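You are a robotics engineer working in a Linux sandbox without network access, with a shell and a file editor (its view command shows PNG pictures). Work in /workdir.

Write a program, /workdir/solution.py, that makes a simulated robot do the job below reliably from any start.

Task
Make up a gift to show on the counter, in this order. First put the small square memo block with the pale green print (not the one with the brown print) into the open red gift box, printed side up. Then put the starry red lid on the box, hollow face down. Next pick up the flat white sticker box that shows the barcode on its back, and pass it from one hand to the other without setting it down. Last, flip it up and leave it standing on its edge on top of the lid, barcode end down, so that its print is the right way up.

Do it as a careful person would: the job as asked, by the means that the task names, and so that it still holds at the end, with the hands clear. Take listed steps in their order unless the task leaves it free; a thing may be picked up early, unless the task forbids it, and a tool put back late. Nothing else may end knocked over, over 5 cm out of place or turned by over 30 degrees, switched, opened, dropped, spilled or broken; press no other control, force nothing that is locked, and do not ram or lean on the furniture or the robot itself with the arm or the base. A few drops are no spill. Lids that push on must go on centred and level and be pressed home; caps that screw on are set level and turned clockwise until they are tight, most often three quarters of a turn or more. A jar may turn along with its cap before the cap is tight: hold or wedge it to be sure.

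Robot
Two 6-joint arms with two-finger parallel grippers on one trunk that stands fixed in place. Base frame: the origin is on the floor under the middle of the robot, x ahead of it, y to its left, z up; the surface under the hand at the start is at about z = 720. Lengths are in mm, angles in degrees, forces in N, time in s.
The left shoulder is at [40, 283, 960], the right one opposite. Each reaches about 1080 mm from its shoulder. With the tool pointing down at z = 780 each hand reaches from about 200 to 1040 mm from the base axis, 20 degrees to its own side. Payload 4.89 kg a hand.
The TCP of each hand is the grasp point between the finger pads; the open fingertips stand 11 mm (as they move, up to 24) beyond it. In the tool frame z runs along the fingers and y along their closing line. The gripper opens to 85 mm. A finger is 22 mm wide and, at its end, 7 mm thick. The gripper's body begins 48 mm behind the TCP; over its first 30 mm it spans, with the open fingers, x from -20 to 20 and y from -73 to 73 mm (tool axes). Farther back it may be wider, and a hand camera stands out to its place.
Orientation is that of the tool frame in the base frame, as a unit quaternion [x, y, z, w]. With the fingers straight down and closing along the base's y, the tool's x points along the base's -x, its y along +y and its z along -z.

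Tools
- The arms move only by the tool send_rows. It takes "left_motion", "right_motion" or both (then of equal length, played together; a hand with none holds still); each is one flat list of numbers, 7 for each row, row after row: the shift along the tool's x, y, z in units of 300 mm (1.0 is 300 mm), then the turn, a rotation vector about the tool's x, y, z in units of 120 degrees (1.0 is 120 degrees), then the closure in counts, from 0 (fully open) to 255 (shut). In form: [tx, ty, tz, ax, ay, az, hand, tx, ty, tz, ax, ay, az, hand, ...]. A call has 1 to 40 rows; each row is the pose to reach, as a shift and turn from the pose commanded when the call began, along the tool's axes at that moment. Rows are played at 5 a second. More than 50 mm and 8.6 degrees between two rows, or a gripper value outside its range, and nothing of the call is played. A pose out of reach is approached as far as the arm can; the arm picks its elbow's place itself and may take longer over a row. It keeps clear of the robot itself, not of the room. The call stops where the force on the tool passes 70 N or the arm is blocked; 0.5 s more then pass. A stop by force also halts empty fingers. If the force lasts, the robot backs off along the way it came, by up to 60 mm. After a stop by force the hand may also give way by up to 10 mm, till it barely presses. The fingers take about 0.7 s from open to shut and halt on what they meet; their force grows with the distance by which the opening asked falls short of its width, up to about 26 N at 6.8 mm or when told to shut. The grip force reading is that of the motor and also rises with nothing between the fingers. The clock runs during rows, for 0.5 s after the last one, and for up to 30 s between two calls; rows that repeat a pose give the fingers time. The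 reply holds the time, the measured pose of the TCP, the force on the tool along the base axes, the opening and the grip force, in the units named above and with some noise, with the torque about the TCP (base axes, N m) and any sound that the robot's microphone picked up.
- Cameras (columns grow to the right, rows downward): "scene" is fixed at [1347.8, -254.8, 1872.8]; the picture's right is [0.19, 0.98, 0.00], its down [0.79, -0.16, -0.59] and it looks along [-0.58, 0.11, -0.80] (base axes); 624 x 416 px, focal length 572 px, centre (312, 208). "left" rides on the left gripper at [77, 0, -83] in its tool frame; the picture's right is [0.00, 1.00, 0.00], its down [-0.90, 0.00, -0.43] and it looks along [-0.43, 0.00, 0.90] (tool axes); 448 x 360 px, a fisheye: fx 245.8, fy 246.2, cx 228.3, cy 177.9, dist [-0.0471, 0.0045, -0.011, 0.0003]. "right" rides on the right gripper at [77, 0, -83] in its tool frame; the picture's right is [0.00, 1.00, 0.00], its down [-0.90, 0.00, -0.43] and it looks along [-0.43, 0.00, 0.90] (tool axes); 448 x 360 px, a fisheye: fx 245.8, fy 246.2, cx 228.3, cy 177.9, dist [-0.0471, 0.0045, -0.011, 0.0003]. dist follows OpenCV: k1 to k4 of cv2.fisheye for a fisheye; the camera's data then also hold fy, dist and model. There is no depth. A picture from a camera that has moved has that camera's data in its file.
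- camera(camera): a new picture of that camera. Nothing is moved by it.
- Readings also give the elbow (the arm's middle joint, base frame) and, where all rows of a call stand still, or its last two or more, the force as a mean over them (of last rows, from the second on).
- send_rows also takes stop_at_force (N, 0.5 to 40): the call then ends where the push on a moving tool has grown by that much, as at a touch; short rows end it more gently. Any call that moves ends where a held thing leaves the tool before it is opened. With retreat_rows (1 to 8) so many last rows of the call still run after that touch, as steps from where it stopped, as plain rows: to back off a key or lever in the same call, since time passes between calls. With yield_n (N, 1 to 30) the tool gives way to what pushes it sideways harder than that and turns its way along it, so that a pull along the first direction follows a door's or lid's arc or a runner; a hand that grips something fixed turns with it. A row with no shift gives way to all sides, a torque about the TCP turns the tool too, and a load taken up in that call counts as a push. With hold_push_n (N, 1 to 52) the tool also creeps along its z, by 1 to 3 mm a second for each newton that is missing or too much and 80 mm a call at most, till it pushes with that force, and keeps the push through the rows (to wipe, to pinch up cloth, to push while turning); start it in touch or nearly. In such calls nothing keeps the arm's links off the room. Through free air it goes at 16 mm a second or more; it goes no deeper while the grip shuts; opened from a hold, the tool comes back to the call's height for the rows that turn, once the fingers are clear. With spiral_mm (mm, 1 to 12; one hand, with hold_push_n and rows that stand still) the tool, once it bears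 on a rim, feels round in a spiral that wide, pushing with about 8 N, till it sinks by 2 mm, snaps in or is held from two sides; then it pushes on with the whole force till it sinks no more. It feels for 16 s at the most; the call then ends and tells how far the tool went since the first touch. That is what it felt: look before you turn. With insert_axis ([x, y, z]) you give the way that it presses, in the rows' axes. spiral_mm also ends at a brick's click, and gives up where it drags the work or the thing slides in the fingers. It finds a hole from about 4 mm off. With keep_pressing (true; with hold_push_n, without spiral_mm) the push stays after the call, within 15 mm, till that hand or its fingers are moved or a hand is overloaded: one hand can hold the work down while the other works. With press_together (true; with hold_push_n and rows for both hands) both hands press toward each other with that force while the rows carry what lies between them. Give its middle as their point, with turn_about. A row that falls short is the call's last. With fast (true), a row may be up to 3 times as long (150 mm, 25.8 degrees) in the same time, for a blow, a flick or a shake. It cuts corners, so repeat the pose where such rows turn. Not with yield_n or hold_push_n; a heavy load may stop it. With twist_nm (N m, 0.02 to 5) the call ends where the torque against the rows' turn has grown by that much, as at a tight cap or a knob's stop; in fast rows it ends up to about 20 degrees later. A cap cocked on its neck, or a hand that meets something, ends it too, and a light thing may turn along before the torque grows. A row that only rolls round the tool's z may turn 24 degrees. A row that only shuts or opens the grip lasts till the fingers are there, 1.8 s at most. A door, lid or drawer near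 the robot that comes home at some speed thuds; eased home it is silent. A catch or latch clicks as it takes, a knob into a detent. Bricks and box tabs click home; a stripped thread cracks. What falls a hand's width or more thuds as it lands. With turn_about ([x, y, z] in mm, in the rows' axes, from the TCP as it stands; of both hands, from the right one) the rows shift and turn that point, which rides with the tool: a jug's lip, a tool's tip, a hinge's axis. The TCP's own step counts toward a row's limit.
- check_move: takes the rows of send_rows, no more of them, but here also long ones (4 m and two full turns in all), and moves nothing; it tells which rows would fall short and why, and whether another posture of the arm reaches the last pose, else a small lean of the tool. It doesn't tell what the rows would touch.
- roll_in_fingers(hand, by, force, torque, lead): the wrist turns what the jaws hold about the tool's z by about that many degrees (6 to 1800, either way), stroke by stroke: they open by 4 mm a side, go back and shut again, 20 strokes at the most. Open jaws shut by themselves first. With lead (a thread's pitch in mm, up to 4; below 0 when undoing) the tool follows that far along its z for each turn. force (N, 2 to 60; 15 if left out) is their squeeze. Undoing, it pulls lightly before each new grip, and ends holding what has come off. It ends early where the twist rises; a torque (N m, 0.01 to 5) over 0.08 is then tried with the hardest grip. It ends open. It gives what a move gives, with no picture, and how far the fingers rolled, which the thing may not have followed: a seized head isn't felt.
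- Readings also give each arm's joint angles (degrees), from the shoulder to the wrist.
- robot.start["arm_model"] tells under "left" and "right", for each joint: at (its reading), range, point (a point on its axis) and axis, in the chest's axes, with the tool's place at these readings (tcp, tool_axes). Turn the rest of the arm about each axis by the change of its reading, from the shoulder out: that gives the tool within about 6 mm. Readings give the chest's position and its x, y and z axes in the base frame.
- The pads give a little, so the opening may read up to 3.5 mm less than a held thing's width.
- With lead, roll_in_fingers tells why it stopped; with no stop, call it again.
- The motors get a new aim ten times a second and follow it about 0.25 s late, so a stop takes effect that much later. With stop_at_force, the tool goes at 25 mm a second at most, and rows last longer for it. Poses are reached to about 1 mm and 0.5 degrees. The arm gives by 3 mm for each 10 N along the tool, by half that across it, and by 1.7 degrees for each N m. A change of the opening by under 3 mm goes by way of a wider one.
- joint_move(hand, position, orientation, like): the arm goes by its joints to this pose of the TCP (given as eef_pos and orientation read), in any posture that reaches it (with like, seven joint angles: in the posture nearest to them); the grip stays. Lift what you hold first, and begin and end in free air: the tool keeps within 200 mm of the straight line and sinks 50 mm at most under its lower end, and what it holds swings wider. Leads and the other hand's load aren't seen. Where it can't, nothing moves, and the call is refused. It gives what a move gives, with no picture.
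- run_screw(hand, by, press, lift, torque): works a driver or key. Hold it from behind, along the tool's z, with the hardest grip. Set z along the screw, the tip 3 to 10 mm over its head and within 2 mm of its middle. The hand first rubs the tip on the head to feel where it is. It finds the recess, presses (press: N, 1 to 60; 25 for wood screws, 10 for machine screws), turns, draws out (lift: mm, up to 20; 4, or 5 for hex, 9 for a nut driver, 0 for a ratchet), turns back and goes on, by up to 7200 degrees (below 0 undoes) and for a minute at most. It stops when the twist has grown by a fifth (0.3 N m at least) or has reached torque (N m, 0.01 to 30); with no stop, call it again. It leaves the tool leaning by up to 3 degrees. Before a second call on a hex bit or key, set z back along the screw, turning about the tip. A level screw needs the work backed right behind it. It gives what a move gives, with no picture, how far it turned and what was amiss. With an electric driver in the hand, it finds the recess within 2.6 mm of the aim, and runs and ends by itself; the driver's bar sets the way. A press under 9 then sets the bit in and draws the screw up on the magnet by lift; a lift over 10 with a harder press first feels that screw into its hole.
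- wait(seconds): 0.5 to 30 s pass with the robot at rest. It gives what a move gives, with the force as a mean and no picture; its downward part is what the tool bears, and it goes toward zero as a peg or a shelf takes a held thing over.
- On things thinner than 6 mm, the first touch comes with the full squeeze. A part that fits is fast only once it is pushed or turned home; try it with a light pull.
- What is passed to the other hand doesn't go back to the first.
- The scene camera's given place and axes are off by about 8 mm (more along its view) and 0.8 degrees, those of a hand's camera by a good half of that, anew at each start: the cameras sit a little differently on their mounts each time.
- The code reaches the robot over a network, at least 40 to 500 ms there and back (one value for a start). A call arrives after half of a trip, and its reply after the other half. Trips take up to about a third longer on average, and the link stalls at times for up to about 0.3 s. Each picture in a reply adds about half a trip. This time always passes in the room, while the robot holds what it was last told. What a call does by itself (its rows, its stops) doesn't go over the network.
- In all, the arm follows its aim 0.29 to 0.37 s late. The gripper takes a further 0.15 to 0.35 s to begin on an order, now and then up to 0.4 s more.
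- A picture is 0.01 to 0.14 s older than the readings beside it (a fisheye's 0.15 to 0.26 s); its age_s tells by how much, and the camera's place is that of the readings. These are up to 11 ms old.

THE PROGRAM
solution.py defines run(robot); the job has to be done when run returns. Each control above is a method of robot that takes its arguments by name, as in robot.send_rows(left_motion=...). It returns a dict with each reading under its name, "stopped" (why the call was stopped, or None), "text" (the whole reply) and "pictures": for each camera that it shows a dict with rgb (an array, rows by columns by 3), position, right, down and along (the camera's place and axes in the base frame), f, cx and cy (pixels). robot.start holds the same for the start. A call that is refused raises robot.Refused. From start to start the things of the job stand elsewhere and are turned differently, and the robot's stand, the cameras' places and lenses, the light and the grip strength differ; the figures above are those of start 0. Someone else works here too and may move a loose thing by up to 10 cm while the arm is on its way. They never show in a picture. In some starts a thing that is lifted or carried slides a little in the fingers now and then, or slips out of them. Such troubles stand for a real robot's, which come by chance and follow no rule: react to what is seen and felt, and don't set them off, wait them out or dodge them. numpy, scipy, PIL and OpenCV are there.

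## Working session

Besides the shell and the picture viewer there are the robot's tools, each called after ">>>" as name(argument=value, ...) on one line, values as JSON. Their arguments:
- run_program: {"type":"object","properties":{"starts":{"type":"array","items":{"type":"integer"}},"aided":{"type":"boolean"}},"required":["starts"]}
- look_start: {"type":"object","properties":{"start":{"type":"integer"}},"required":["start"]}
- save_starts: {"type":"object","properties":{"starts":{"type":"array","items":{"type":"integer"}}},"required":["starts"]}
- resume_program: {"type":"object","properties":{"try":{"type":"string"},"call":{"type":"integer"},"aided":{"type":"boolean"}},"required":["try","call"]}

Start 0 reads:
time: 0.0
left_eef_pos: [630.2, 202.5, 958.4]
left_orientation: [0.0, 1.0, 0.0, 0.0]
left_contact_force: [-0.6, 0.0, -0.2]
left_moment: [-0.02, -0.01, 0.0]
left_gripper_width: 85.2
left_gripper_force: 0.1
left_joint angles: [8.2, 19.0, 0.0, 95.4, 114.4, 90.0, 8.2]
left_elbow: [196.2, 392.1, 1359.9]
right_eef_pos: [628.7, -224.6, 977.0]
right_orientation: [0.0, 1.0, 0.0, 0.0]
right_contact_force: [-0.6, -1.1, -1.1]
right_moment: [0.0, -0.01, 0.02]
right_gripper_width: 85.1
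right_gripper_force: 0.0
right_joint angles: [6.1, 16.9, 0.0, 95.3, 112.2, 90.0, 6.1]
right_elbow: [181.0, -399.2, 1368.4]
chest position: [0.1, -0.1, 960.2]
chest axes: [[1.0, -0.0002, 0.0], [0.0002, 1.0, 0.0], [0.0, 0.0, 1.0]]
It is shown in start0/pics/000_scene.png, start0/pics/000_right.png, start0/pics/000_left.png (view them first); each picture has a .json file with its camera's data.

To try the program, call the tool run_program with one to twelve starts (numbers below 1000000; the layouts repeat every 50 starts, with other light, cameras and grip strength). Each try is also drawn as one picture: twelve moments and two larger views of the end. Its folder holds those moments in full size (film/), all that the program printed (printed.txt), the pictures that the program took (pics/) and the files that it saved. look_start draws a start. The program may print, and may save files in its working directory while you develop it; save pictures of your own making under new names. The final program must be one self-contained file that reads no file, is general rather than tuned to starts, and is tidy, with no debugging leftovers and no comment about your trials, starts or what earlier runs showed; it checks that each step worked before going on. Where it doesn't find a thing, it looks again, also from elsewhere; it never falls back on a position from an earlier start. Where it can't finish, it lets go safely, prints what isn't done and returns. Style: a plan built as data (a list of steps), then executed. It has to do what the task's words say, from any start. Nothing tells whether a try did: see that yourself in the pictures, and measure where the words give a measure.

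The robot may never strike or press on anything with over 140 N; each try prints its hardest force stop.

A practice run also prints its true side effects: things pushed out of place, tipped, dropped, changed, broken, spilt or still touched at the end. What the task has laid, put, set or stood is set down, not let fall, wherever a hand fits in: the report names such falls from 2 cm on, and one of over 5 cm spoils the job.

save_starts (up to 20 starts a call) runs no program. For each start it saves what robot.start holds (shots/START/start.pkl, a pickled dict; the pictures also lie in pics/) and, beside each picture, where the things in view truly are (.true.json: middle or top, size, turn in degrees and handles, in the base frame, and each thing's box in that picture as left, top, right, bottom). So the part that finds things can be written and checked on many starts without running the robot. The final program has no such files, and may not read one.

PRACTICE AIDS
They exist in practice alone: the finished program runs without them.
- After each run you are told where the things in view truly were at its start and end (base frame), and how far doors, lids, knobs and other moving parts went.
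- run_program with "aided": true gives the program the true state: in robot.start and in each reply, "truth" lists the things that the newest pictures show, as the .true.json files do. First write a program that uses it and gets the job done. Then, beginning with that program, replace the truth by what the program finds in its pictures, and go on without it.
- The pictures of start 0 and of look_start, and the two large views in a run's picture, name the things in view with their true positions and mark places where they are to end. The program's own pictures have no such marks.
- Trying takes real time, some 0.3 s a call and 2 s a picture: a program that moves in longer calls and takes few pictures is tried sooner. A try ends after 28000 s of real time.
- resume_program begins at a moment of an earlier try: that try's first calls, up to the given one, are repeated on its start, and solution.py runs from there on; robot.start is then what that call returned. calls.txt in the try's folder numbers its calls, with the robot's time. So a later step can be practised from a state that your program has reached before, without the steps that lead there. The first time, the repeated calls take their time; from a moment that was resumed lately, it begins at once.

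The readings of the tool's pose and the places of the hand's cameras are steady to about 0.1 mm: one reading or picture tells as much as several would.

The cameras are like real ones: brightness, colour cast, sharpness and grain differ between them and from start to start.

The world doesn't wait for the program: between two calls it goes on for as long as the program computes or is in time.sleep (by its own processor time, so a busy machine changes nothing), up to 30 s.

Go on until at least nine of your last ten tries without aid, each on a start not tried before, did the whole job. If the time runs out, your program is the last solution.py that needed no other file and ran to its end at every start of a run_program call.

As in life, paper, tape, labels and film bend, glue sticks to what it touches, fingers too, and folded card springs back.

```bash
cd /workdir; ls -laR . | head -50; cat start0/pics/*.json; nproc; free -g; python3 -V; pip list 2>/dev/null
```

```text
.:
total 16
drwxr-xr-x  4 agent agent 4096 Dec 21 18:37 .
drwxr-xr-x 22 root  root  4096 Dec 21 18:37 ..
drwxr-xr-x  2 agent agent 4096 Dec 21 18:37 pics
drwxr-xr-x  3 agent agent 4096 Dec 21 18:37 start0

./pics:
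total 8
drwxr-xr-x 2 agent agent 4096 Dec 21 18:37 .
drwxr-xr-x 4 agent agent 4096 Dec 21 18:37 ..

./start0:
total 12
drwxr-xr-x 3 agent agent 4096 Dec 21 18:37 .
drwxr-xr-x 4 agent agent 4096 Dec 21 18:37 ..
drwxr-xr-x 2 agent agent 4096 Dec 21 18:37 pics

./start0/pics:
total 860
drwxr-xr-x 2 agent agent   4096 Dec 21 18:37 .
drwxr-xr-x 3 agent agent   4096 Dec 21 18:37 ..
-rw-r--r-- 1 agent agent    267 Jan  1  1970 000_left.json
-rw-r--r-- 1 agent agent 229691 Jan  1  1970 000_left.png
-rw-r--r-- 1 agent agent    271 Jan  1  1970 000_right.json
-rw-r--r-- 1 agent agent 223462 Jan  1  1970 000_right.png
-rw-r--r-- 1 agent agent    197 Jan  1  1970 000_scene.json
-rw-r--r-- 1 agent agent 399371 Jan  1  1970 000_scene.png
{"position": [553.1, 202.6, 1040.7], "right": [0.0015, 1.0, 0.0], "down": [0.9032, -0.0013, 0.4292], "along": [0.4292, -0.0005, -0.9032], "f": 245.8, "cx": 228.3, "cy": 177.9, "fy": 246.2, "dist": [-0.0471, 0.0045, -0.011, 0.0003], "model": "fisheye", "age_s": 0.167}{"position": [551.6, -224.6, 1060.8], "right": [0.0013, 1.0, 0.0003], "down": [0.9032, -0.0013, 0.4293], "along": [0.4293, -0.0003, -0.9032], "f": 245.8, "cx": 228.3, "cy": 177.9, "fy": 246.2, "dist": [-0.0471, 0.0045, -0.011, 0.0003], "model": "fisheye", "age_s": 0.249}{"position": [1347.8, -254.8, 1872.8], "right": [0.1927, 0.9813, 0.0], "down": [0.7898, -0.1551, -0.5934], "along": [-0.5823, 0.1144, -0.8049], "f": 571.5, "cx": 312.0, "cy": 208.0, "age_s": 0.124}2
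               total        used        free      shared  buff/cache   available
Mem:               3           0           3           0           0           3
Swap:              0           0           0
Python 3.13.15
```

View /workdir/start0/pics/000_scene.png

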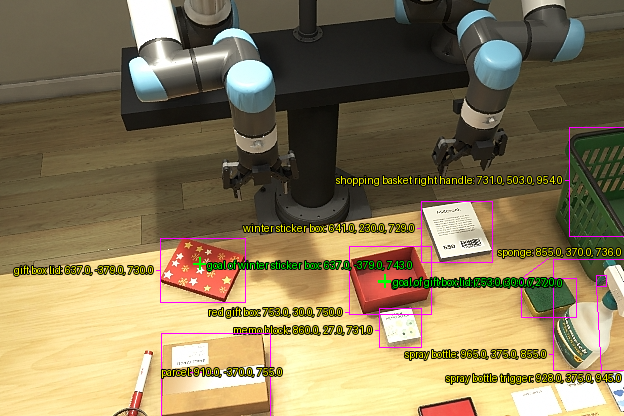

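View /workdir/start0/pics/000_right.png

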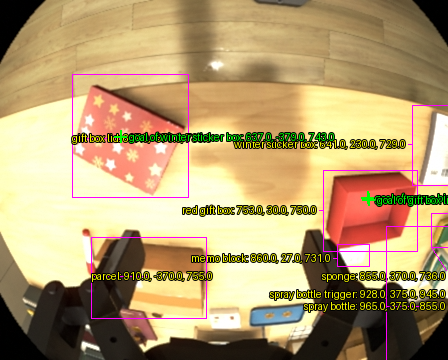

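View /workdir/start0/pics/000_left.png

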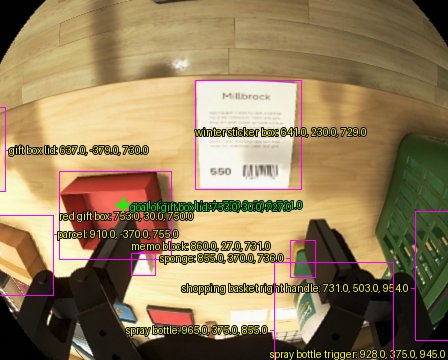

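>>> save_starts(starts=[0,1,2,3,4,5,6,7,8,9,10,11,12,13,14,15,16,17,18,19])

```text
shots/0: start.pkl, pics/000_scene.true.json, pics/000_right.true.json, pics/000_left.true.json
shots/1: start.pkl, pics/000_scene.true.json, pics/000_right.true.json, pics/000_left.true.json
shots/2: start.pkl, pics/000_scene.true.json, pics/000_right.true.json, pics/000_left.true.json
shots/3: start.pkl, pics/000_scene.true.json, pics/000_right.true.json, pics/000_left.true.json
shots/4: start.pkl, pics/000_scene.true.json, pics/000_right.true.json, pics/000_left.true.json
shots/5: start.pkl, pics/000_scene.true.json, pics/000_right.true.json, pics/000_left.true.json
shots/6: start.pkl, pics/000_scene.true.json, pics/000_right.true.json, pics/000_left.true.json
shots/7: start.pkl, pics/000_scene.true.json, pics/000_right.true.json, pics/000_left.true.json
shots/8: start.pkl, pics/000_scene.true.json, pics/000_right.true.json, pics/000_left.true.json
shots/9: start.pkl, pics/000_scene.true.json, pics/000_right.true.json, pics/000_left.true.json
shots/10: start.pkl, pics/000_scene.true.json, pics/000_right.true.json, pics/000_left.true.json
shots/11: start.pkl, pics/000_scene.true.json, pics/000_right.true.json, pics/000_left.true.json
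shots/12: start.pkl, pics/000_scene.true.json, pics/000_right.true.json, pics/000_left.true.json
shots/13: start.pkl, pics/000_scene.true.json, pics/000_right.true.json, pics/000_left.true.json
shots/14: start.pkl, pics/000_scene.true.json, pics/000_right.true.json, pics/000_left.true.json
shots/15: start.pkl, pics/000_scene.true.json, pics/000_right.true.json, pics/000_left.true.json
shots/16: start.pkl, pics/000_scene.true.json, pics/000_right.true.json, pics/000_left.true.json
shots/17: start.pkl, pics/000_scene.true.json, pics/000_right.true.json, pics/000_left.true.json
shots/18: start.pkl, pics/000_scene.true.json, pics/000_right.true.json, pics/000_left.true.json
shots/19: start.pkl, pics/000_scene.true.json, pics/000_right.true.json, pics/000_left.true.json
```

>>> look_start(start=1)

```text
time: 0.0
left_eef_pos: [527.9, 188.3, 1047.5]
left_orientation: [0.0, 1.0, 0.0, 0.0]
left_contact_force: [1.5, 0.1, 0.4]
left_moment: [0.0, 0.0, 0.02]
left_gripper_width: 85.3
left_gripper_force: 0.0
left_joint angles: [11.5, 3.3, 0.0, 100.7, 104.0, 90.0, 11.5]
left_elbow: [81.6, 406.1, 1383.1]
right_eef_pos: [643.3, -297.2, 1009.7]
right_orientation: [0.0, 1.0, 0.0, 0.0]
right_contact_force: [0.3, 0.4, 0.4]
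right_moment: [0.01, 0.0, 0.01]
right_gripper_width: 85.2
right_gripper_force: 0.1
right_joint angles: [-1.1, 14.6, 0.0, 93.1, 107.7, 90.0, -1.1]
right_elbow: [164.4, -414.9, 1369.3]
chest position: [-0.0, 0.2, 960.1]
chest axes: [[1.0, -0.0002, 0.0], [0.0002, 1.0, 0.0], [0.0, 0.0, 1.0]]
pictures: runs/002_start1/pics/000_scene.png, runs/002_start1/pics/000_right.png, runs/002_start1/pics/000_left.png
```

```bash
cd /workdir; ls -R shots/0; cat shots/0/pics/000_scene.true.json; echo; python3 -c "
import pickle
d=pickle.load(open('shots/0/start.pkl','rb'))
for k,v in d.items():
    if k=='pictures':
        for c,p in v.items(): print(c,{a:(b if a!='rgb' else b.shape) for a,b in p.items()})
    else: print(k,repr(v))
"; python3 -c "
import cv2,scipy,numpy,PIL;print(cv2.__version__,scipy.__version__,numpy.__version__,PIL.__version__)"; python3 -c "import matplotlib"; which gcc g++ cc
```

```text
shots/0:
pics
start.pkl

shots/0/pics:
000_left.json
000_left.png
000_left.true.json
000_right.json
000_right.png
000_right.true.json
000_scene.json
000_scene.png
000_scene.true.json
{"time_s": 0.0, "things": [{"name": "memo block", "centre": [860.0, 27.0, 731.0], "size": [70.0, 70.0, 22.0], "yaw": 90.0, "tilt": 0, "foot_top_z": [720.0, 742.0], "box": [379, 308, 421, 347]}, {"name": "red gift box", "top": [753.0, 30.0, 721.0], "size": [140.0, 100.0], "yaw": 93.0}, {"name": "gift box lid", "centre": [637.0, -379.0, 730.0], "size": [158.0, 118.0, 20.0], "yaw": -119.0, "tilt": 0, "foot_top_z": [720.0, 740.0], "box": [160, 238, 245, 302]}, {"name": "red gift box", "centre": [753.0, 30.0, 750.0], "size": [150.0, 110.0, 60.0], "yaw": 93.0, "tilt": 0, "foot_top_z": [720.0, 780.0], "box": [349, 246, 431, 314]}, {"name": "winter sticker box", "centre": [641.0, 230.0, 729.0], "size": [125.0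, 18.0, 148.0], "yaw": -90.0, "tilt": 90, "foot_top_z": [720.0, 738.0], "box": [421, 201, 492, 262]}, {"name": "shopping basket right handle", "centre": [731.0, 503.0, 954.0], "handles": [[730.0, 456.0, 954.0]], "moves": "turns", "axis": [1.0, 0.0, 0.0], "pivot": [730.0, 625.0, 954.0], "now": 90.0, "shut_open": [90.0, -12.0], "box": [569, 127, 624, 236]}, {"name": "spray bottle trigger", "centre": [928.0, 375.0, 945.0], "handles": [[922.0, 375.0, 940.0]], "moves": "turns", "axis": [0.0, -1.0, 0.0], "pivot": [933.0, 375.0, 968.0], "now": -0.0, "shut_open": [0.0, 20.0], "box": [596, 275, 606, 286]}, {"name": "sponge", "centre": [855.0, 370.0, 736.0], "corners": [[888.0, 327.0, 723.0], [882.0, 417.0, 723.0], [822.0, 412.0, 723.0], [828.0, 323.0, 737.0]], "top_z": 752.0, "box": [521, 278, 576, 317]}, {"name": "parcel", "centre": [910.0, -370.0, 755.0], "size": [200.0, 140.0, 70.0], "yaw": -93.0, "tilt": 0, "foot_top_z": [720.0, 790.0], "box": [161, 333, 270, 416]}, {"name": "spray bottle", "centre": [965.0, 375.0, 855.0], "size": [111.0, 58.0, 270.0], "yaw": 0.0, "tilt": 0, "foot_top_z": [720.0, 990.0], "box": [553, 259, 624, 370]}]}
stopped None
text 'time: 0.0\nleft_eef_pos: [630.2, 202.5, 958.4]\nleft_orientation: [0.0, 1.0, 0.0, 0.0]\nleft_contact_force: [-0.6, 0.0, -0.2]\nleft_moment: [-0.02, -0.01, 0.0]\nleft_gripper_width: 85.2\nleft_gripper_force: 0.1\nleft_joint angles: [8.2, 19.0, 0.0, 95.4, 114.4, 90.0, 8.2]\nleft_elbow: [196.2, 392.1, 1359.9]\nright_eef_pos: [628.7, -224.6, 977.0]\nright_orientation: [0.0, 1.0, 0.0, 0.0]\nright_contact_force: [-0.6, -1.1, -1.1]\nright_moment: [0.0, -0.01, 0.02]\nright_gripper_width: 85.1\nright_gripper_force: 0.0\nright_joint angles: [6.1, 16.9, 0.0, 95.3, 112.2, 90.0, 6.1]\nright_elbow: [181.0, -399.2, 1368.4]\nchest position: [0.1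, -0.1, 960.2]\nchest axes: [[1.0, -0.0002, 0.0], [0.0002, 1.0, 0.0], [0.0, 0.0, 1.0]]'
time 0.0
left_eef_pos [630.2, 202.5, 958.4]
left_orientation [0.0, 1.0, 0.0, 0.0]
left_contact_force [-0.6, 0.0, -0.2]
left_moment [-0.02, -0.01, 0.0]
left_gripper_width 85.2
left_gripper_force 0.1
left_joint angles [8.2, 19.0, 0.0, 95.4, 114.4, 90.0, 8.2]
left_elbow [196.2, 392.1, 1359.9]
right_eef_pos [628.7, -224.6, 977.0]
right_orientation [0.0, 1.0, 0.0, 0.0]
right_contact_force [-0.6, -1.1, -1.1]
right_moment [0.0, -0.01, 0.02]
right_gripper_width 85.1
right_gripper_force 0.0
right_joint angles [6.1, 16.9, 0.0, 95.3, 112.2, 90.0, 6.1]
right_elbow [181.0, -399.2, 1368.4]
chest position [0.1, -0.1, 960.2]
chest axes [[1.0, -0.0002, 0.0], [0.0002, 1.0, 0.0], [0.0, 0.0, 1.0]]
scene {'position': array([1347.8, -254.8, 1872.8]), 'right': array([0.1927, 0.9813, 0.    ]), 'down': array([ 0.7898, -0.1551, -0.5934]), 'along': array([-0.5823,  0.1144, -0.8049]), 'f': 571.5, 'cx': 312.0, 'cy': 208.0, 'age_s': 0.124, 'rgb': (416, 624, 3)}
right {'position': array([ 551.6, -224.6, 1060.8]), 'right': array([1.3e-03, 1.0e+00, 3.0e-04]), 'down': array([ 0.9032, -0.0013,  0.4293]), 'along': array([ 4.293e-01, -3.000e-04, -9.032e-01]), 'f': 245.8, 'cx': 228.3, 'cy': 177.9, 'fy': 246.2, 'dist': array([-0.0471,  0.0045, -0.011 ,  0.0003]), 'model': 'fisheye', 'age_s': 0.249, 'rgb': (360, 448, 3)}
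left {'position': array([ 553.1,  202.6, 1040.7]), 'right': array([0.0015, 1.    , 0.    ]), 'down': array([ 0.9032, -0.0013,  0.4292]), 'along': array([ 4.292e-01, -5.000e-04, -9.032e-01]), 'f': 245.8, 'cx': 228.3, 'cy': 177.9, 'fy': 246.2, 'dist': array([-0.0471,  0.0045, -0.011 ,  0.0003]), 'model': 'fisheye', 'age_s': 0.167, 'rgb': (360, 448, 3)}
arm_model {'left': {'at': [8.18, 18.96, 0.0, 95.39, 114.35, 90.0, 8.17], 'range': [[-170.0, 170.0], [-95.0, 112.0], [0.0, 0.0], [2.0, 164.0], [-66.0, 273.0], [-170.0, 170.0], [-175.0, 175.0]], 'point': [[60.0, 420.0, 0.0], [40.4, 283.4, 0.0], [40.4, 283.4, 0.0], [195.7, 393.4, 401.9], [549.2, 342.6, 240.4], [531.1, 216.9, 240.4], [630.1, 202.7, 140.4]], 'axis': [[0.0, 0.0, -1.0], [0.1423, 0.9898, 0.0], [0.0, 0.0, 0.0], [0.1423, 0.9898, 0.0], [-0.1423, -0.9898, 0.0], [0.9898, -0.1423, 0.0001], [-0.0001, 0.0001, 1.0]], 'slides': [False, False, False, False, False, False, False], 'tcp': [630.1, 202.7, -1.7], 'tool_axes': [[-1.0, 0.0002, -0.0001], [0.0002, 1.0, -0.0001], [0.0001, -0.0001, -1.0]]}, 'right': {'at': [6.11, 16.86, 0.0, 95.31, 112.17, 90.0, 6.12], 'range': [[-170.0, 170.0], [-95.0, 112.0], [0.0, 0.0], [2.0, 164.0], [-66.0, 273.0], [-170.0, 170.0], [-175.0, 175.0]], 'point': [[60.0, -420.0, 0.0], [45.3, -282.8, 0.0], [45.3, -282.8, 0.0], [181.8, -399.9, 406.7], [542.8, -361.3, 258.8], [529.3, -235.0, 258.8], [628.7, -224.3, 158.8]], 'axis': [[0.0, 0.0, 1.0], [-0.1065, 0.9943, 0.0], [0.0, 0.0, 0.0], [-0.1065, 0.9943, 0.0], [0.1065, -0.9943, 0.0], [-0.9943, -0.1065, -0.0001], [0.0001, 0.0, -1.0]], 'slides': [False, False, False, False, False, False, False], 'tcp': [628.7, -224.3, 16.8], 'tool_axes': [[-1.0, 0.0002, -0.0001], [0.0002, 1.0, 0.0], [0.0001, 0.0, -1.0]]}}
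4.12.0 1.16.1 2.3.5 12.3.0Traceback (most recent call last):
  File "<string>", line 1, in <module>
    import matplotlib
ModuleNotFoundError: No module named 'matplotlib'
which: no gcc in (/usr/local/sbin:/usr/local/bin:/usr/sbin:/usr/bin:/sbin:/bin)
which: no g++ in (/usr/local/sbin:/usr/local/bin:/usr/sbin:/usr/bin:/sbin:/bin)
which: no cc in (/usr/local/sbin:/usr/local/bin:/usr/sbin:/usr/bin:/sbin:/bin)
```

View /workdir/runs/002_start1/pics/000_scene.png

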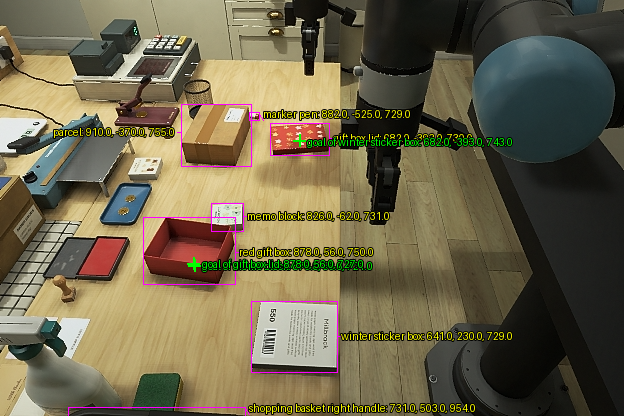

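>>> save_starts(starts=[20,21,22,23,24,25,26,27,28,29])

```text
shots/20: start.pkl, pics/000_scene.true.json, pics/000_right.true.json, pics/000_left.true.json
shots/21: start.pkl, pics/000_scene.true.json, pics/000_right.true.json, pics/000_left.true.json
shots/22: start.pkl, pics/000_scene.true.json, pics/000_right.true.json, pics/000_left.true.json
shots/23: start.pkl, pics/000_scene.true.json, pics/000_right.true.json, pics/000_left.true.json
shots/24: start.pkl, pics/000_scene.true.json, pics/000_right.true.json, pics/000_left.true.json
shots/25: start.pkl, pics/000_scene.true.json, pics/000_right.true.json, pics/000_left.true.json
shots/26: start.pkl, pics/000_scene.true.json, pics/000_right.true.json, pics/000_left.true.json
shots/27: start.pkl, pics/000_scene.true.json, pics/000_right.true.json, pics/000_left.true.json
shots/28: start.pkl, pics/000_scene.true.json, pics/000_right.true.json, pics/000_left.true.json
shots/29: start.pkl, pics/000_scene.true.json, pics/000_right.true.json, pics/000_left.true.json
```

```bash
cd /workdir; mkdir -p dev; cat > dev/tab.py <<'E'
import pickle,json,glob,numpy as np
for s in range(30):
    d=pickle.load(open(f'shots/{s}/start.pkl','rb'))
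    T={}
    for c in ('scene','left','right'):
        for t in json.load(open(f'shots/{s}/pics/000_{c}.true.json'))['things']:
            if 'centre' in t: T[t['name']]=t
    print(s,'cam',d['scene']['position'],d['scene']['f'],'L',d['left_eef_pos'],'R',d['right_eef_pos'],d['chest position'])
    for n,t in T.items():
        print('    ',n,t['centre'],t.get('size'),t.get('yaw'),t.get('tilt'),t.get('foot_top_z'))
E
python3 dev/tab.py > dev/tab.txt; grep cam dev/tab.txt; for k in "memo block" "red gift box" "gift box lid" "sticker"; do grep "$k" dev/tab.txt; echo; done; grep -v cam dev/tab.txt | sed 's/\[.*//' | sort | uniq -c
```

```text
Traceback (most recent call last):
  File "/workdir/dev/tab.py", line 8, in <module>
    print(s,'cam',d['scene']['position'],d['scene']['f'],'L',d['left_eef_pos'],'R',d['right_eef_pos'],d['chest position'])
                  ~^^^^^^^^^
KeyError: 'scene'
```

```bash
cd /workdir; cat > dev/sheet.py <<'E'
import pickle,numpy as np,cv2,sys
for k in range(0,30,6):
    ims=[]
    for s in range(k,k+6):
        d=pickle.load(open(f'shots/{s}/start.pkl','rb'))
        im=d['scene']['rgb'][:,:,::-1].copy()
        cv2.putText(im,str(s),(5,20),0,0.7,(0,255,255),2)
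        ims.append(im)
    cv2.imwrite(f'dev/sheet{k}.png',np.vstack([np.hstack(ims[:3]),np.hstack(ims[3:])]))
E
python3 dev/sheet.py
```

```text
Traceback (most recent call last):
  File "/workdir/dev/sheet.py", line 6, in <module>
    im=d['scene']['rgb'][:,:,::-1].copy()
       ~^^^^^^^^^
KeyError: 'scene'
```

View /workdir/dev/sheet0.png

```text
The path /workdir/dev/sheet0.png does not exist. Please provide a valid path.
```

```bash
cd /workdir; sed -i "s/d\['scene'\]/d['pictures']['scene']/g" dev/tab.py dev/sheet.py; python3 dev/sheet.py; python3 dev/tab.py > dev/tab.txt; grep cam dev/tab.txt; for k in "memo block" "red gift box" "gift box lid" "sticker"; do grep "$k" dev/tab.txt; echo; done; grep -v cam dev/tab.txt | sed 's/\[.*//' | sort | uniq -c
```

```text
0 cam [1347.8 -254.8 1872.8] 571.5 L [630.2, 202.5, 958.4] R [628.7, -224.6, 977.0] [0.1, -0.1, 960.2]
1 cam [ 593.7  605.7 1433.5] 413.8 L [527.9, 188.3, 1047.5] R [643.3, -297.2, 1009.7] [-0.0, 0.2, 960.1]
2 cam [1085.3  693.8 1320.3] 571.5 L [643.5, 466.9, 984.7] R [732.8, -250.1, 957.7] [0.1, 0.1, 960.1]
3 cam [1207.8  469.7 1453.7] 496.2 L [568.0, 381.8, 1033.0] R [670.7, -255.5, 987.0] [-0.0, -0.0, 960.1]
4 cam [1054.1 -654.7 1490.2] 400.8 L [648.9, 157.0, 991.3] R [564.5, -330.3, 1001.2] [-0.1, -0.1, 960.0]
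5 cam [1271.7  232.3 1456.1] 567.0 L [607.6, 199.0, 1058.0] R [612.1, -240.1, 959.6] [-0.1, 0.1, 959.9]
6 cam [1146.8  486.5 1324.3] 547.3 L [507.4, 364.5, 1043.3] R [621.6, -111.3, 981.4] [0.0, -0.1, 959.9]
7 cam [1098.3  217.2 1569.1] 571.5 L [547.0, 122.3, 1027.2] R [518.6, -333.7, 1019.1] [-0.1, 0.1, 960.0]
8 cam [1006.9 -765.  1469.2] 422.3 L [524.1, 199.1, 1035.6] R [611.9, -328.8, 991.1] [-0.0, 0.0, 960.0]
9 cam [ 835.  -726.6 1512.1] 382.0 L [546.4, 125.6, 974.0] R [505.0, -243.4, 1040.9] [-0.1, -0.1, 959.6]
10 cam [1156.4  436.6 1406.4] 508.9 L [602.1, 168.1, 1012.8] R [558.7, -203.6, 1001.0] [0.0, 0.1, 959.9]
11 cam [1168.5  329.5 1402.1] 571.5 L [590.8, 135.8, 987.9] R [686.3, -356.4, 960.7] [-0.1, 0.0, 960.0]
12 cam [1338.7 -301.6 1358.4] 524.3 L [671.7, 321.4, 974.2] R [672.5, -277.9, 1028.3] [-0.1, 0.2, 959.9]
13 cam [1058.4 -414.4 1509.3] 405.5 L [657.9, 349.9, 1034.6] R [630.4, -307.7, 990.4] [-0.1, -0.0, 960.0]
14 cam [ 967.3  546.1 1467.8] 530.8 L [604.1, 247.9, 1051.6] R [650.1, -343.3, 1014.0] [0.1, 0.0, 960.0]
15 cam [ 976.9  539.  1388.7] 484.1 L [592.5, 250.6, 1045.0] R [681.8, -338.4, 1058.6] [0.1, -0.1, 960.0]
16 cam [1223.8  100.9 1534.6] 505.4 L [667.5, 276.1, 961.7] R [627.2, -359.5, 981.5] [0.1, -0.0, 960.1]
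17 cam [1534.3  504.6 1555.6] 571.5 L [582.3, 232.9, 986.1] R [616.5, -327.1, 1055.3] [0.0, 0.0, 960.0]
18 cam [1670.1  153.2 1577. ] 571.5 L [575.2, 174.2, 957.3] R [546.7, -266.8, 988.5] [-0.2, -0.2, 960.0]
19 cam [1051.6 -659.9 1461. ] 426.0 L [709.8, 211.6, 982.4] R [692.2, -341.1, 1044.0] [0.1, 0.1, 959.8]
20 cam [1202.  -212.6 1543.9] 447.8 L [706.0, 265.9, 994.1] R [596.4, -270.9, 1017.6] [0.1, -0.1, 960.0]
21 cam [1348.9 -237.1 1457. ] 513.1 L [687.6, 358.9, 996.0] R [530.0, -182.7, 966.3] [-0.1, 0.1, 959.9]
22 cam [1267.1 -435.7 1456.9] 484.0 L [686.6, 284.9, 1033.9] R [567.5, -313.8, 979.8] [0.0, 0.0, 959.9]
23 cam [1385.2  573.2 1651.2] 571.5 L [578.4, 362.1, 991.9] R [632.1, -160.6, 990.0] [0.0, -0.0, 960.0]
24 cam [1042.4  558.7 1363.1] 571.5 L [657.3, 254.6, 964.3] R [591.0, -222.0, 1004.2] [0.1, -0.1, 960.0]
25 cam [1230.4   91.6 1425. ] 479.8 L [613.9, 334.6, 1055.2] R [577.1, -219.3, 1051.5] [-0.1, -0.1, 960.0]
26 cam [1061.2  344.5 1514.9] 461.1 L [544.0, 135.2, 1000.5] R [535.5, -354.0, 1054.8] [-0.0, -0.0, 959.9]
27 cam [ 981.5  494.9 1458.1] 571.5 L [535.2, 166.7, 976.2] R [653.4, -301.0, 1060.7] [0.1, -0.1, 960.0]
28 cam [1465.9 -379.1 1376.8] 534.6 L [660.2, 242.7, 1030.3] R [658.2, -310.4, 995.1] [0.0, -0.0, 960.1]
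29 cam [ 817.5  592.4 1538.5] 456.5 L [641.2, 384.5, 1014.8] R [524.8, -197.1, 1043.8] [-0.0, 0.2, 960.2]
     memo block [860.0, 27.0, 731.0] [70.0, 70.0, 22.0] 90.0 0 [720.0, 742.0]
     memo block [826.0, -62.0, 731.0] [70.0, 70.0, 22.0] -81.0 0 [720.0, 742.0]
     memo block [735.0, 53.0, 731.0] [70.0, 70.0, 22.0] 124.0 0 [720.0, 742.0]
     memo block [1000.0, 190.0, 731.0] [70.0, 70.0, 22.0] 40.0 0 [720.0, 742.0]
     memo block [768.0, 105.0, 731.0] [70.0, 70.0, 22.0] -70.0 0 [720.0, 742.0]
     memo block [920.0, -58.0, 731.0] [70.0, 70.0, 22.0] -110.0 0 [720.0, 742.0]
     memo block [789.0, 192.0, 731.0] [70.0, 70.0, 22.0] -28.0 0 [720.0, 742.0]
     memo block [753.0, -131.0, 731.0] [70.0, 70.0, 22.0] -134.0 0 [720.0, 742.0]
     memo block [946.0, -33.0, 731.0] [70.0, 70.0, 22.0] 100.0 0 [720.0, 742.0]
     memo block [808.0, -151.0, 731.0] [70.0, 70.0, 22.0] 40.0 0 [720.0, 742.0]
     memo block [808.0, -116.0, 731.0] [70.0, 70.0, 22.0] 117.0 0 [720.0, 742.0]
     memo block [1028.0, -280.0, 731.0] [70.0, 70.0, 22.0] -86.0 0 [720.0, 742.0]
     memo block [868.0, -123.0, 731.0] [70.0, 70.0, 22.0] -14.0 0 [720.0, 742.0]
     memo block [961.0, -5.0, 731.0] [70.0, 70.0, 22.0] -47.0 0 [720.0, 742.0]
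     memo block [1027.0, -214.0, 731.0] [70.0, 70.0, 22.0] -73.0 0 [720.0, 742.0]
     memo block [705.0, -114.0, 731.0] [70.0, 70.0, 22.0] 1.0 0 [720.0, 742.0]
     memo block [874.0, -83.0, 731.0] [70.0, 70.0, 22.0] 37.0 0 [720.0, 742.0]
     memo block [951.0, -22.0, 731.0] [70.0, 70.0, 22.0] -176.0 0 [720.0, 742.0]
     memo block [826.0, -241.0, 731.0] [70.0, 70.0, 22.0] -106.0 0 [720.0, 742.0]
     memo block [755.0, -92.0, 731.0] [70.0, 70.0, 22.0] -85.0 0 [720.0, 742.0]
     memo block [945.0, -31.0, 731.0] [70.0, 70.0, 22.0] 164.0 0 [720.0, 742.0]
     memo block [922.0, -42.0, 731.0] [70.0, 70.0, 22.0] 46.0 0 [720.0, 742.0]
     memo block [833.0, 108.0, 731.0] [70.0, 70.0, 22.0] 64.0 0 [720.0, 742.0]
     memo block [840.0, 14.0, 731.0] [70.0, 70.0, 22.0] -142.0 0 [720.0, 742.0]
     memo block [901.0, -171.0, 731.0] [70.0, 70.0, 22.0] 58.0 0 [720.0, 742.0]
     memo block [865.0, -92.0, 731.0] [70.0, 70.0, 22.0] -86.0 0 [720.0, 742.0]
     memo block [798.0, -249.0, 731.0] [70.0, 70.0, 22.0] 15.0 0 [720.0, 742.0]
     memo block [816.0, 20.0, 731.0] [70.0, 70.0, 22.0] -164.0 0 [720.0, 742.0]
     memo block [972.0, -139.0, 731.0] [70.0, 70.0, 22.0] 49.0 0 [720.0, 742.0]
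     memo block [1007.0, 133.0, 731.0] [70.0, 70.0, 22.0] 0.0 0 [720.0, 742.0]

     red gift box [753.0, 30.0, 750.0] [150.0, 110.0, 60.0] 93.0 0 [720.0, 780.0]
     red gift box [878.0, 56.0, 750.0] [150.0, 110.0, 60.0] 173.0 0 [720.0, 780.0]
     red gift box [887.0, 171.0, 750.0] [150.0, 110.0, 60.0] -121.0 0 [720.0, 780.0]
     red gift box [769.0, 86.0, 750.0] [150.0, 110.0, 60.0] 160.0 0 [720.0, 780.0]
     red gift box [709.0, -132.0, 750.0] [150.0, 110.0, 60.0] -65.0 0 [720.0, 780.0]
     red gift box [702.0, -63.0, 750.0] [150.0, 110.0, 60.0] -87.0 0 [720.0, 780.0]
     red gift box [637.0, 111.0, 750.0] [150.0, 110.0, 60.0] 94.0 0 [720.0, 780.0]
     red gift box [610.0, -47.0, 750.0] [150.0, 110.0, 60.0] 92.0 0 [720.0, 780.0]
     red gift box [734.0, -105.0, 750.0] [150.0, 110.0, 60.0] -86.0 0 [720.0, 780.0]
     red gift box [631.0, 47.0, 750.0] [150.0, 110.0, 60.0] -168.0 0 [720.0, 780.0]
     red gift box [912.0, 80.0, 750.0] [150.0, 110.0, 60.0] 48.0 0 [720.0, 780.0]
     red gift box [669.0, -97.0, 750.0] [150.0, 110.0, 60.0] -64.0 0 [720.0, 780.0]
     red gift box [889.0, 42.0, 750.0] [150.0, 110.0, 60.0] -9.0 0 [720.0, 780.0]
     red gift box [789.0, 90.0, 750.0] [150.0, 110.0, 60.0] -94.0 0 [720.0, 780.0]
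     red gift box [924.0, -12.0, 750.0] [150.0, 110.0, 60.0] -22.0 0 [720.0, 780.0]
     red gift box [821.0, 106.0, 750.0] [150.0, 110.0, 60.0] 74.0 0 [720.0, 780.0]
     red gift box [696.0, 10.0, 750.0] [150.0, 110.0, 60.0] -88.0 0 [720.0, 780.0]
     red gift box [743.0, -39.0, 750.0] [150.0, 110.0, 60.0] -162.0 0 [720.0, 780.0]
     red gift box [778.0, -42.0, 750.0] [150.0, 110.0, 60.0] -49.0 0 [720.0, 780.0]
     red gift box [832.0, 63.0, 750.0] [150.0, 110.0, 60.0] -31.0 0 [720.0, 780.0]
     red gift box [861.0, 125.0, 750.0] [150.0, 110.0, 60.0] 131.0 0 [720.0, 780.0]
     red gift box [804.0, 153.0, 750.0] [150.0, 110.0, 60.0] 0.0 0 [720.0, 780.0]
     red gift box [668.0, -65.0, 750.0] [150.0, 110.0, 60.0] -1.0 0 [720.0, 780.0]
     red gift box [679.0, 81.0, 750.0] [150.0, 110.0, 60.0] 160.0 0 [720.0, 780.0]
     red gift box [783.0, 38.0, 750.0] [150.0, 110.0, 60.0] 144.0 0 [720.0, 780.0]
     red gift box [629.0, 95.0, 750.0] [150.0, 110.0, 60.0] -137.0 0 [720.0, 780.0]
     red gift box [821.0, 71.0, 750.0] [150.0, 110.0, 60.0] 17.0 0 [720.0, 780.0]
     red gift box [633.0, -62.0, 750.0] [150.0, 110.0, 60.0] 165.0 0 [720.0, 780.0]
     red gift box [765.0, -57.0, 750.0] [150.0, 110.0, 60.0] 9.0 0 [720.0, 780.0]
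     red gift box [824.0, 95.0, 750.0] [150.0, 110.0, 60.0] 150.0 0 [720.0, 780.0]

     gift box lid [637.0, -379.0, 730.0] [158.0, 118.0, 20.0] -119.0 0 [720.0, 740.0]
     gift box lid [682.0, -393.0, 730.0] [158.0, 118.0, 20.0] -170.0 0 [720.0, 740.0]
     gift box lid [749.0, -109.0, 730.0] [158.0, 118.0, 20.0] -105.0 0 [720.0, 740.0]
     gift box lid [908.0, -92.0, 730.0] [158.0, 118.0, 20.0] 21.0 0 [720.0, 740.0]
     gift box lid [700.0, -442.0, 730.0] [158.0, 118.0, 20.0] 74.0 0 [720.0, 740.0]
     gift box lid [718.0, -303.0, 730.0] [158.0, 118.0, 20.0] -30.0 0 [720.0, 740.0]
     gift box lid [651.0, -222.0, 730.0] [158.0, 118.0, 20.0] -105.0 0 [720.0, 740.0]
     gift box lid [722.0, -342.0, 730.0] [158.0, 118.0, 20.0] -168.0 0 [720.0, 740.0]
     gift box lid [658.0, -421.0, 730.0] [158.0, 118.0, 20.0] -61.0 0 [720.0, 740.0]
     gift box lid [662.0, -450.0, 730.0] [158.0, 118.0, 20.0] 172.0 0 [720.0, 740.0]
     gift box lid [754.0, -421.0, 730.0] [158.0, 118.0, 20.0] 126.0 0 [720.0, 740.0]
     gift box lid [650.0, -420.0, 730.0] [158.0, 118.0, 20.0] -90.0 0 [720.0, 740.0]
     gift box lid [685.0, -294.0, 730.0] [158.0, 118.0, 20.0] 41.0 0 [720.0, 740.0]
     gift box lid [841.0, -170.0, 730.0] [158.0, 118.0, 20.0] 106.0 0 [720.0, 740.0]
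     gift box lid [738.0, -145.0, 730.0] [158.0, 118.0, 20.0] -94.0 0 [720.0, 740.0]
     gift box lid [613.0, -397.0, 730.0] [158.0, 118.0, 20.0] 2.0 0 [720.0, 740.0]
     gift box lid [606.0, -468.0, 730.0] [158.0, 118.0, 20.0] 55.0 0 [720.0, 740.0]
     gift box lid [667.0, -227.0, 730.0] [158.0, 118.0, 20.0] -19.0 0 [720.0, 740.0]
     gift box lid [702.0, -423.0, 730.0] [158.0, 118.0, 20.0] 134.0 0 [720.0, 740.0]
     gift box lid [676.0, -404.0, 730.0] [158.0, 118.0, 20.0] 106.0 0 [720.0, 740.0]
     gift box lid [722.0, -269.0, 730.0] [158.0, 118.0, 20.0] -55.0 0 [720.0, 740.0]
     gift box lid [707.0, -352.0, 730.0] [158.0, 118.0, 20.0] 47.0 0 [720.0, 740.0]
     gift box lid [692.0, -423.0, 730.0] [158.0, 118.0, 20.0] 137.0 0 [720.0, 740.0]
     gift box lid [700.0, -231.0, 730.0] [158.0, 118.0, 20.0] 19.0 0 [720.0, 740.0]
     gift box lid [619.0, -192.0, 730.0] [158.0, 118.0, 20.0] -26.0 0 [720.0, 740.0]
     gift box lid [593.0, -154.0, 730.0] [158.0, 118.0, 20.0] -111.0 0 [720.0, 740.0]
     gift box lid [631.0, -498.0, 730.0] [158.0, 118.0, 20.0] 143.0 0 [720.0, 740.0]
     gift box lid [820.0, -135.0, 730.0] [158.0, 118.0, 20.0] -109.0 0 [720.0, 740.0]
     gift box lid [689.0, -423.0, 730.0] [158.0, 118.0, 20.0] -55.0 0 [720.0, 740.0]
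     gift box lid [722.0, -157.0, 730.0] [158.0, 118.0, 20.0] 169.0 0 [720.0, 740.0]

     winter sticker box [641.0, 230.0, 729.0] [125.0, 18.0, 148.0] -90.0 90 [720.0, 738.0]
     winter sticker box [641.0, 230.0, 729.0] [125.0, 18.0, 148.0] -90.0 90 [720.0, 738.0]
     winter sticker box [691.0, 280.0, 729.0] [125.0, 18.0, 148.0] -90.0 90 [720.0, 738.0]
     winter sticker box [691.0, 280.0, 729.0] [125.0, 18.0, 148.0] -90.0 90 [720.0, 738.0]
     winter sticker box [641.0, 230.0, 729.0] [125.0, 18.0, 148.0] -90.0 90 [720.0, 738.0]
     winter sticker box [691.0, 230.0, 729.0] [125.0, 18.0, 148.0] -90.0 90 [720.0, 738.0]
     winter sticker box [591.0, 280.0, 729.0] [125.0, 18.0, 148.0] -90.0 90 [720.0, 738.0]
     winter sticker box [641.0, 230.0, 729.0] [125.0, 18.0, 148.0] -90.0 90 [720.0, 738.0]
     winter sticker box [641.0, 280.0, 729.0] [125.0, 18.0, 148.0] -90.0 90 [720.0, 738.0]
     winter sticker box [641.0, 230.0, 729.0] [125.0, 18.0, 148.0] -90.0 90 [720.0, 738.0]
     winter sticker box [691.0, 180.0, 729.0] [125.0, 18.0, 148.0] -90.0 90 [720.0, 738.0]
     winter sticker box [591.0, 180.0, 729.0] [125.0, 18.0, 148.0] -90.0 90 [720.0, 738.0]
     winter sticker box [641.0, 230.0, 729.0] [125.0, 18.0, 148.0] -90.0 90 [720.0, 738.0]
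     winter sticker box [641.0, 180.0, 729.0] [125.0, 18.0, 148.0] -90.0 90 [720.0, 738.0]
     winter sticker box [691.0, 180.0, 729.0] [125.0, 18.0, 148.0] -90.0 90 [720.0, 738.0]
     winter sticker box [591.0, 230.0, 729.0] [125.0, 18.0, 148.0] -90.0 90 [720.0, 738.0]
     winter sticker box [591.0, 180.0, 729.0] [125.0, 18.0, 148.0] -90.0 90 [720.0, 738.0]
     winter sticker box [641.0, 230.0, 729.0] [125.0, 18.0, 148.0] -90.0 90 [720.0, 738.0]
     winter sticker box [691.0, 230.0, 729.0] [125.0, 18.0, 148.0] -90.0 90 [720.0, 738.0]
     winter sticker box [591.0, 180.0, 729.0] [125.0, 18.0, 148.0] -90.0 90 [720.0, 738.0]
     winter sticker box [641.0, 230.0, 729.0] [125.0, 18.0, 148.0] -90.0 90 [720.0, 738.0]
     winter sticker box [641.0, 230.0, 729.0] [125.0, 18.0, 148.0] -90.0 90 [720.0, 738.0]
     winter sticker box [641.0, 230.0, 729.0] [125.0, 18.0, 148.0] -90.0 90 [720.0, 738.0]
     winter sticker box [641.0, 280.0, 729.0] [125.0, 18.0, 148.0] -90.0 90 [720.0, 738.0]
     winter sticker box [591.0, 180.0, 729.0] [125.0, 18.0, 148.0] -90.0 90 [720.0, 738.0]
     winter sticker box [591.0, 280.0, 729.0] [125.0, 18.0, 148.0] -90.0 90 [720.0, 738.0]
     winter sticker box [641.0, 180.0, 729.0] [125.0, 18.0, 148.0] -90.0 90 [720.0, 738.0]
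     winter sticker box [591.0, 230.0, 729.0] [125.0, 18.0, 148.0] -90.0 90 [720.0, 738.0]
     winter sticker box [641.0, 230.0, 729.0] [125.0, 18.0, 148.0] -90.0 90 [720.0, 738.0]
     winter sticker box [691.0, 280.0, 729.0] [125.0, 18.0, 148.0] -90.0 90 [720.0, 738.0]

      1      empty tape core 
     30      gift box lid 
      3      gift card 
     11      marker pen 
     30      memo block 
     23      parcel 
      4      pen pot 
     30      red gift box 
      1      rubber stamp 
     14      shopping basket 
      2      shopping basket left handle 
     30      shopping basket right handle 
     24      sponge 
     18      spray bottle 
     23      spray bottle trigger 
      3      stamp card 
     30      winter sticker box 
```

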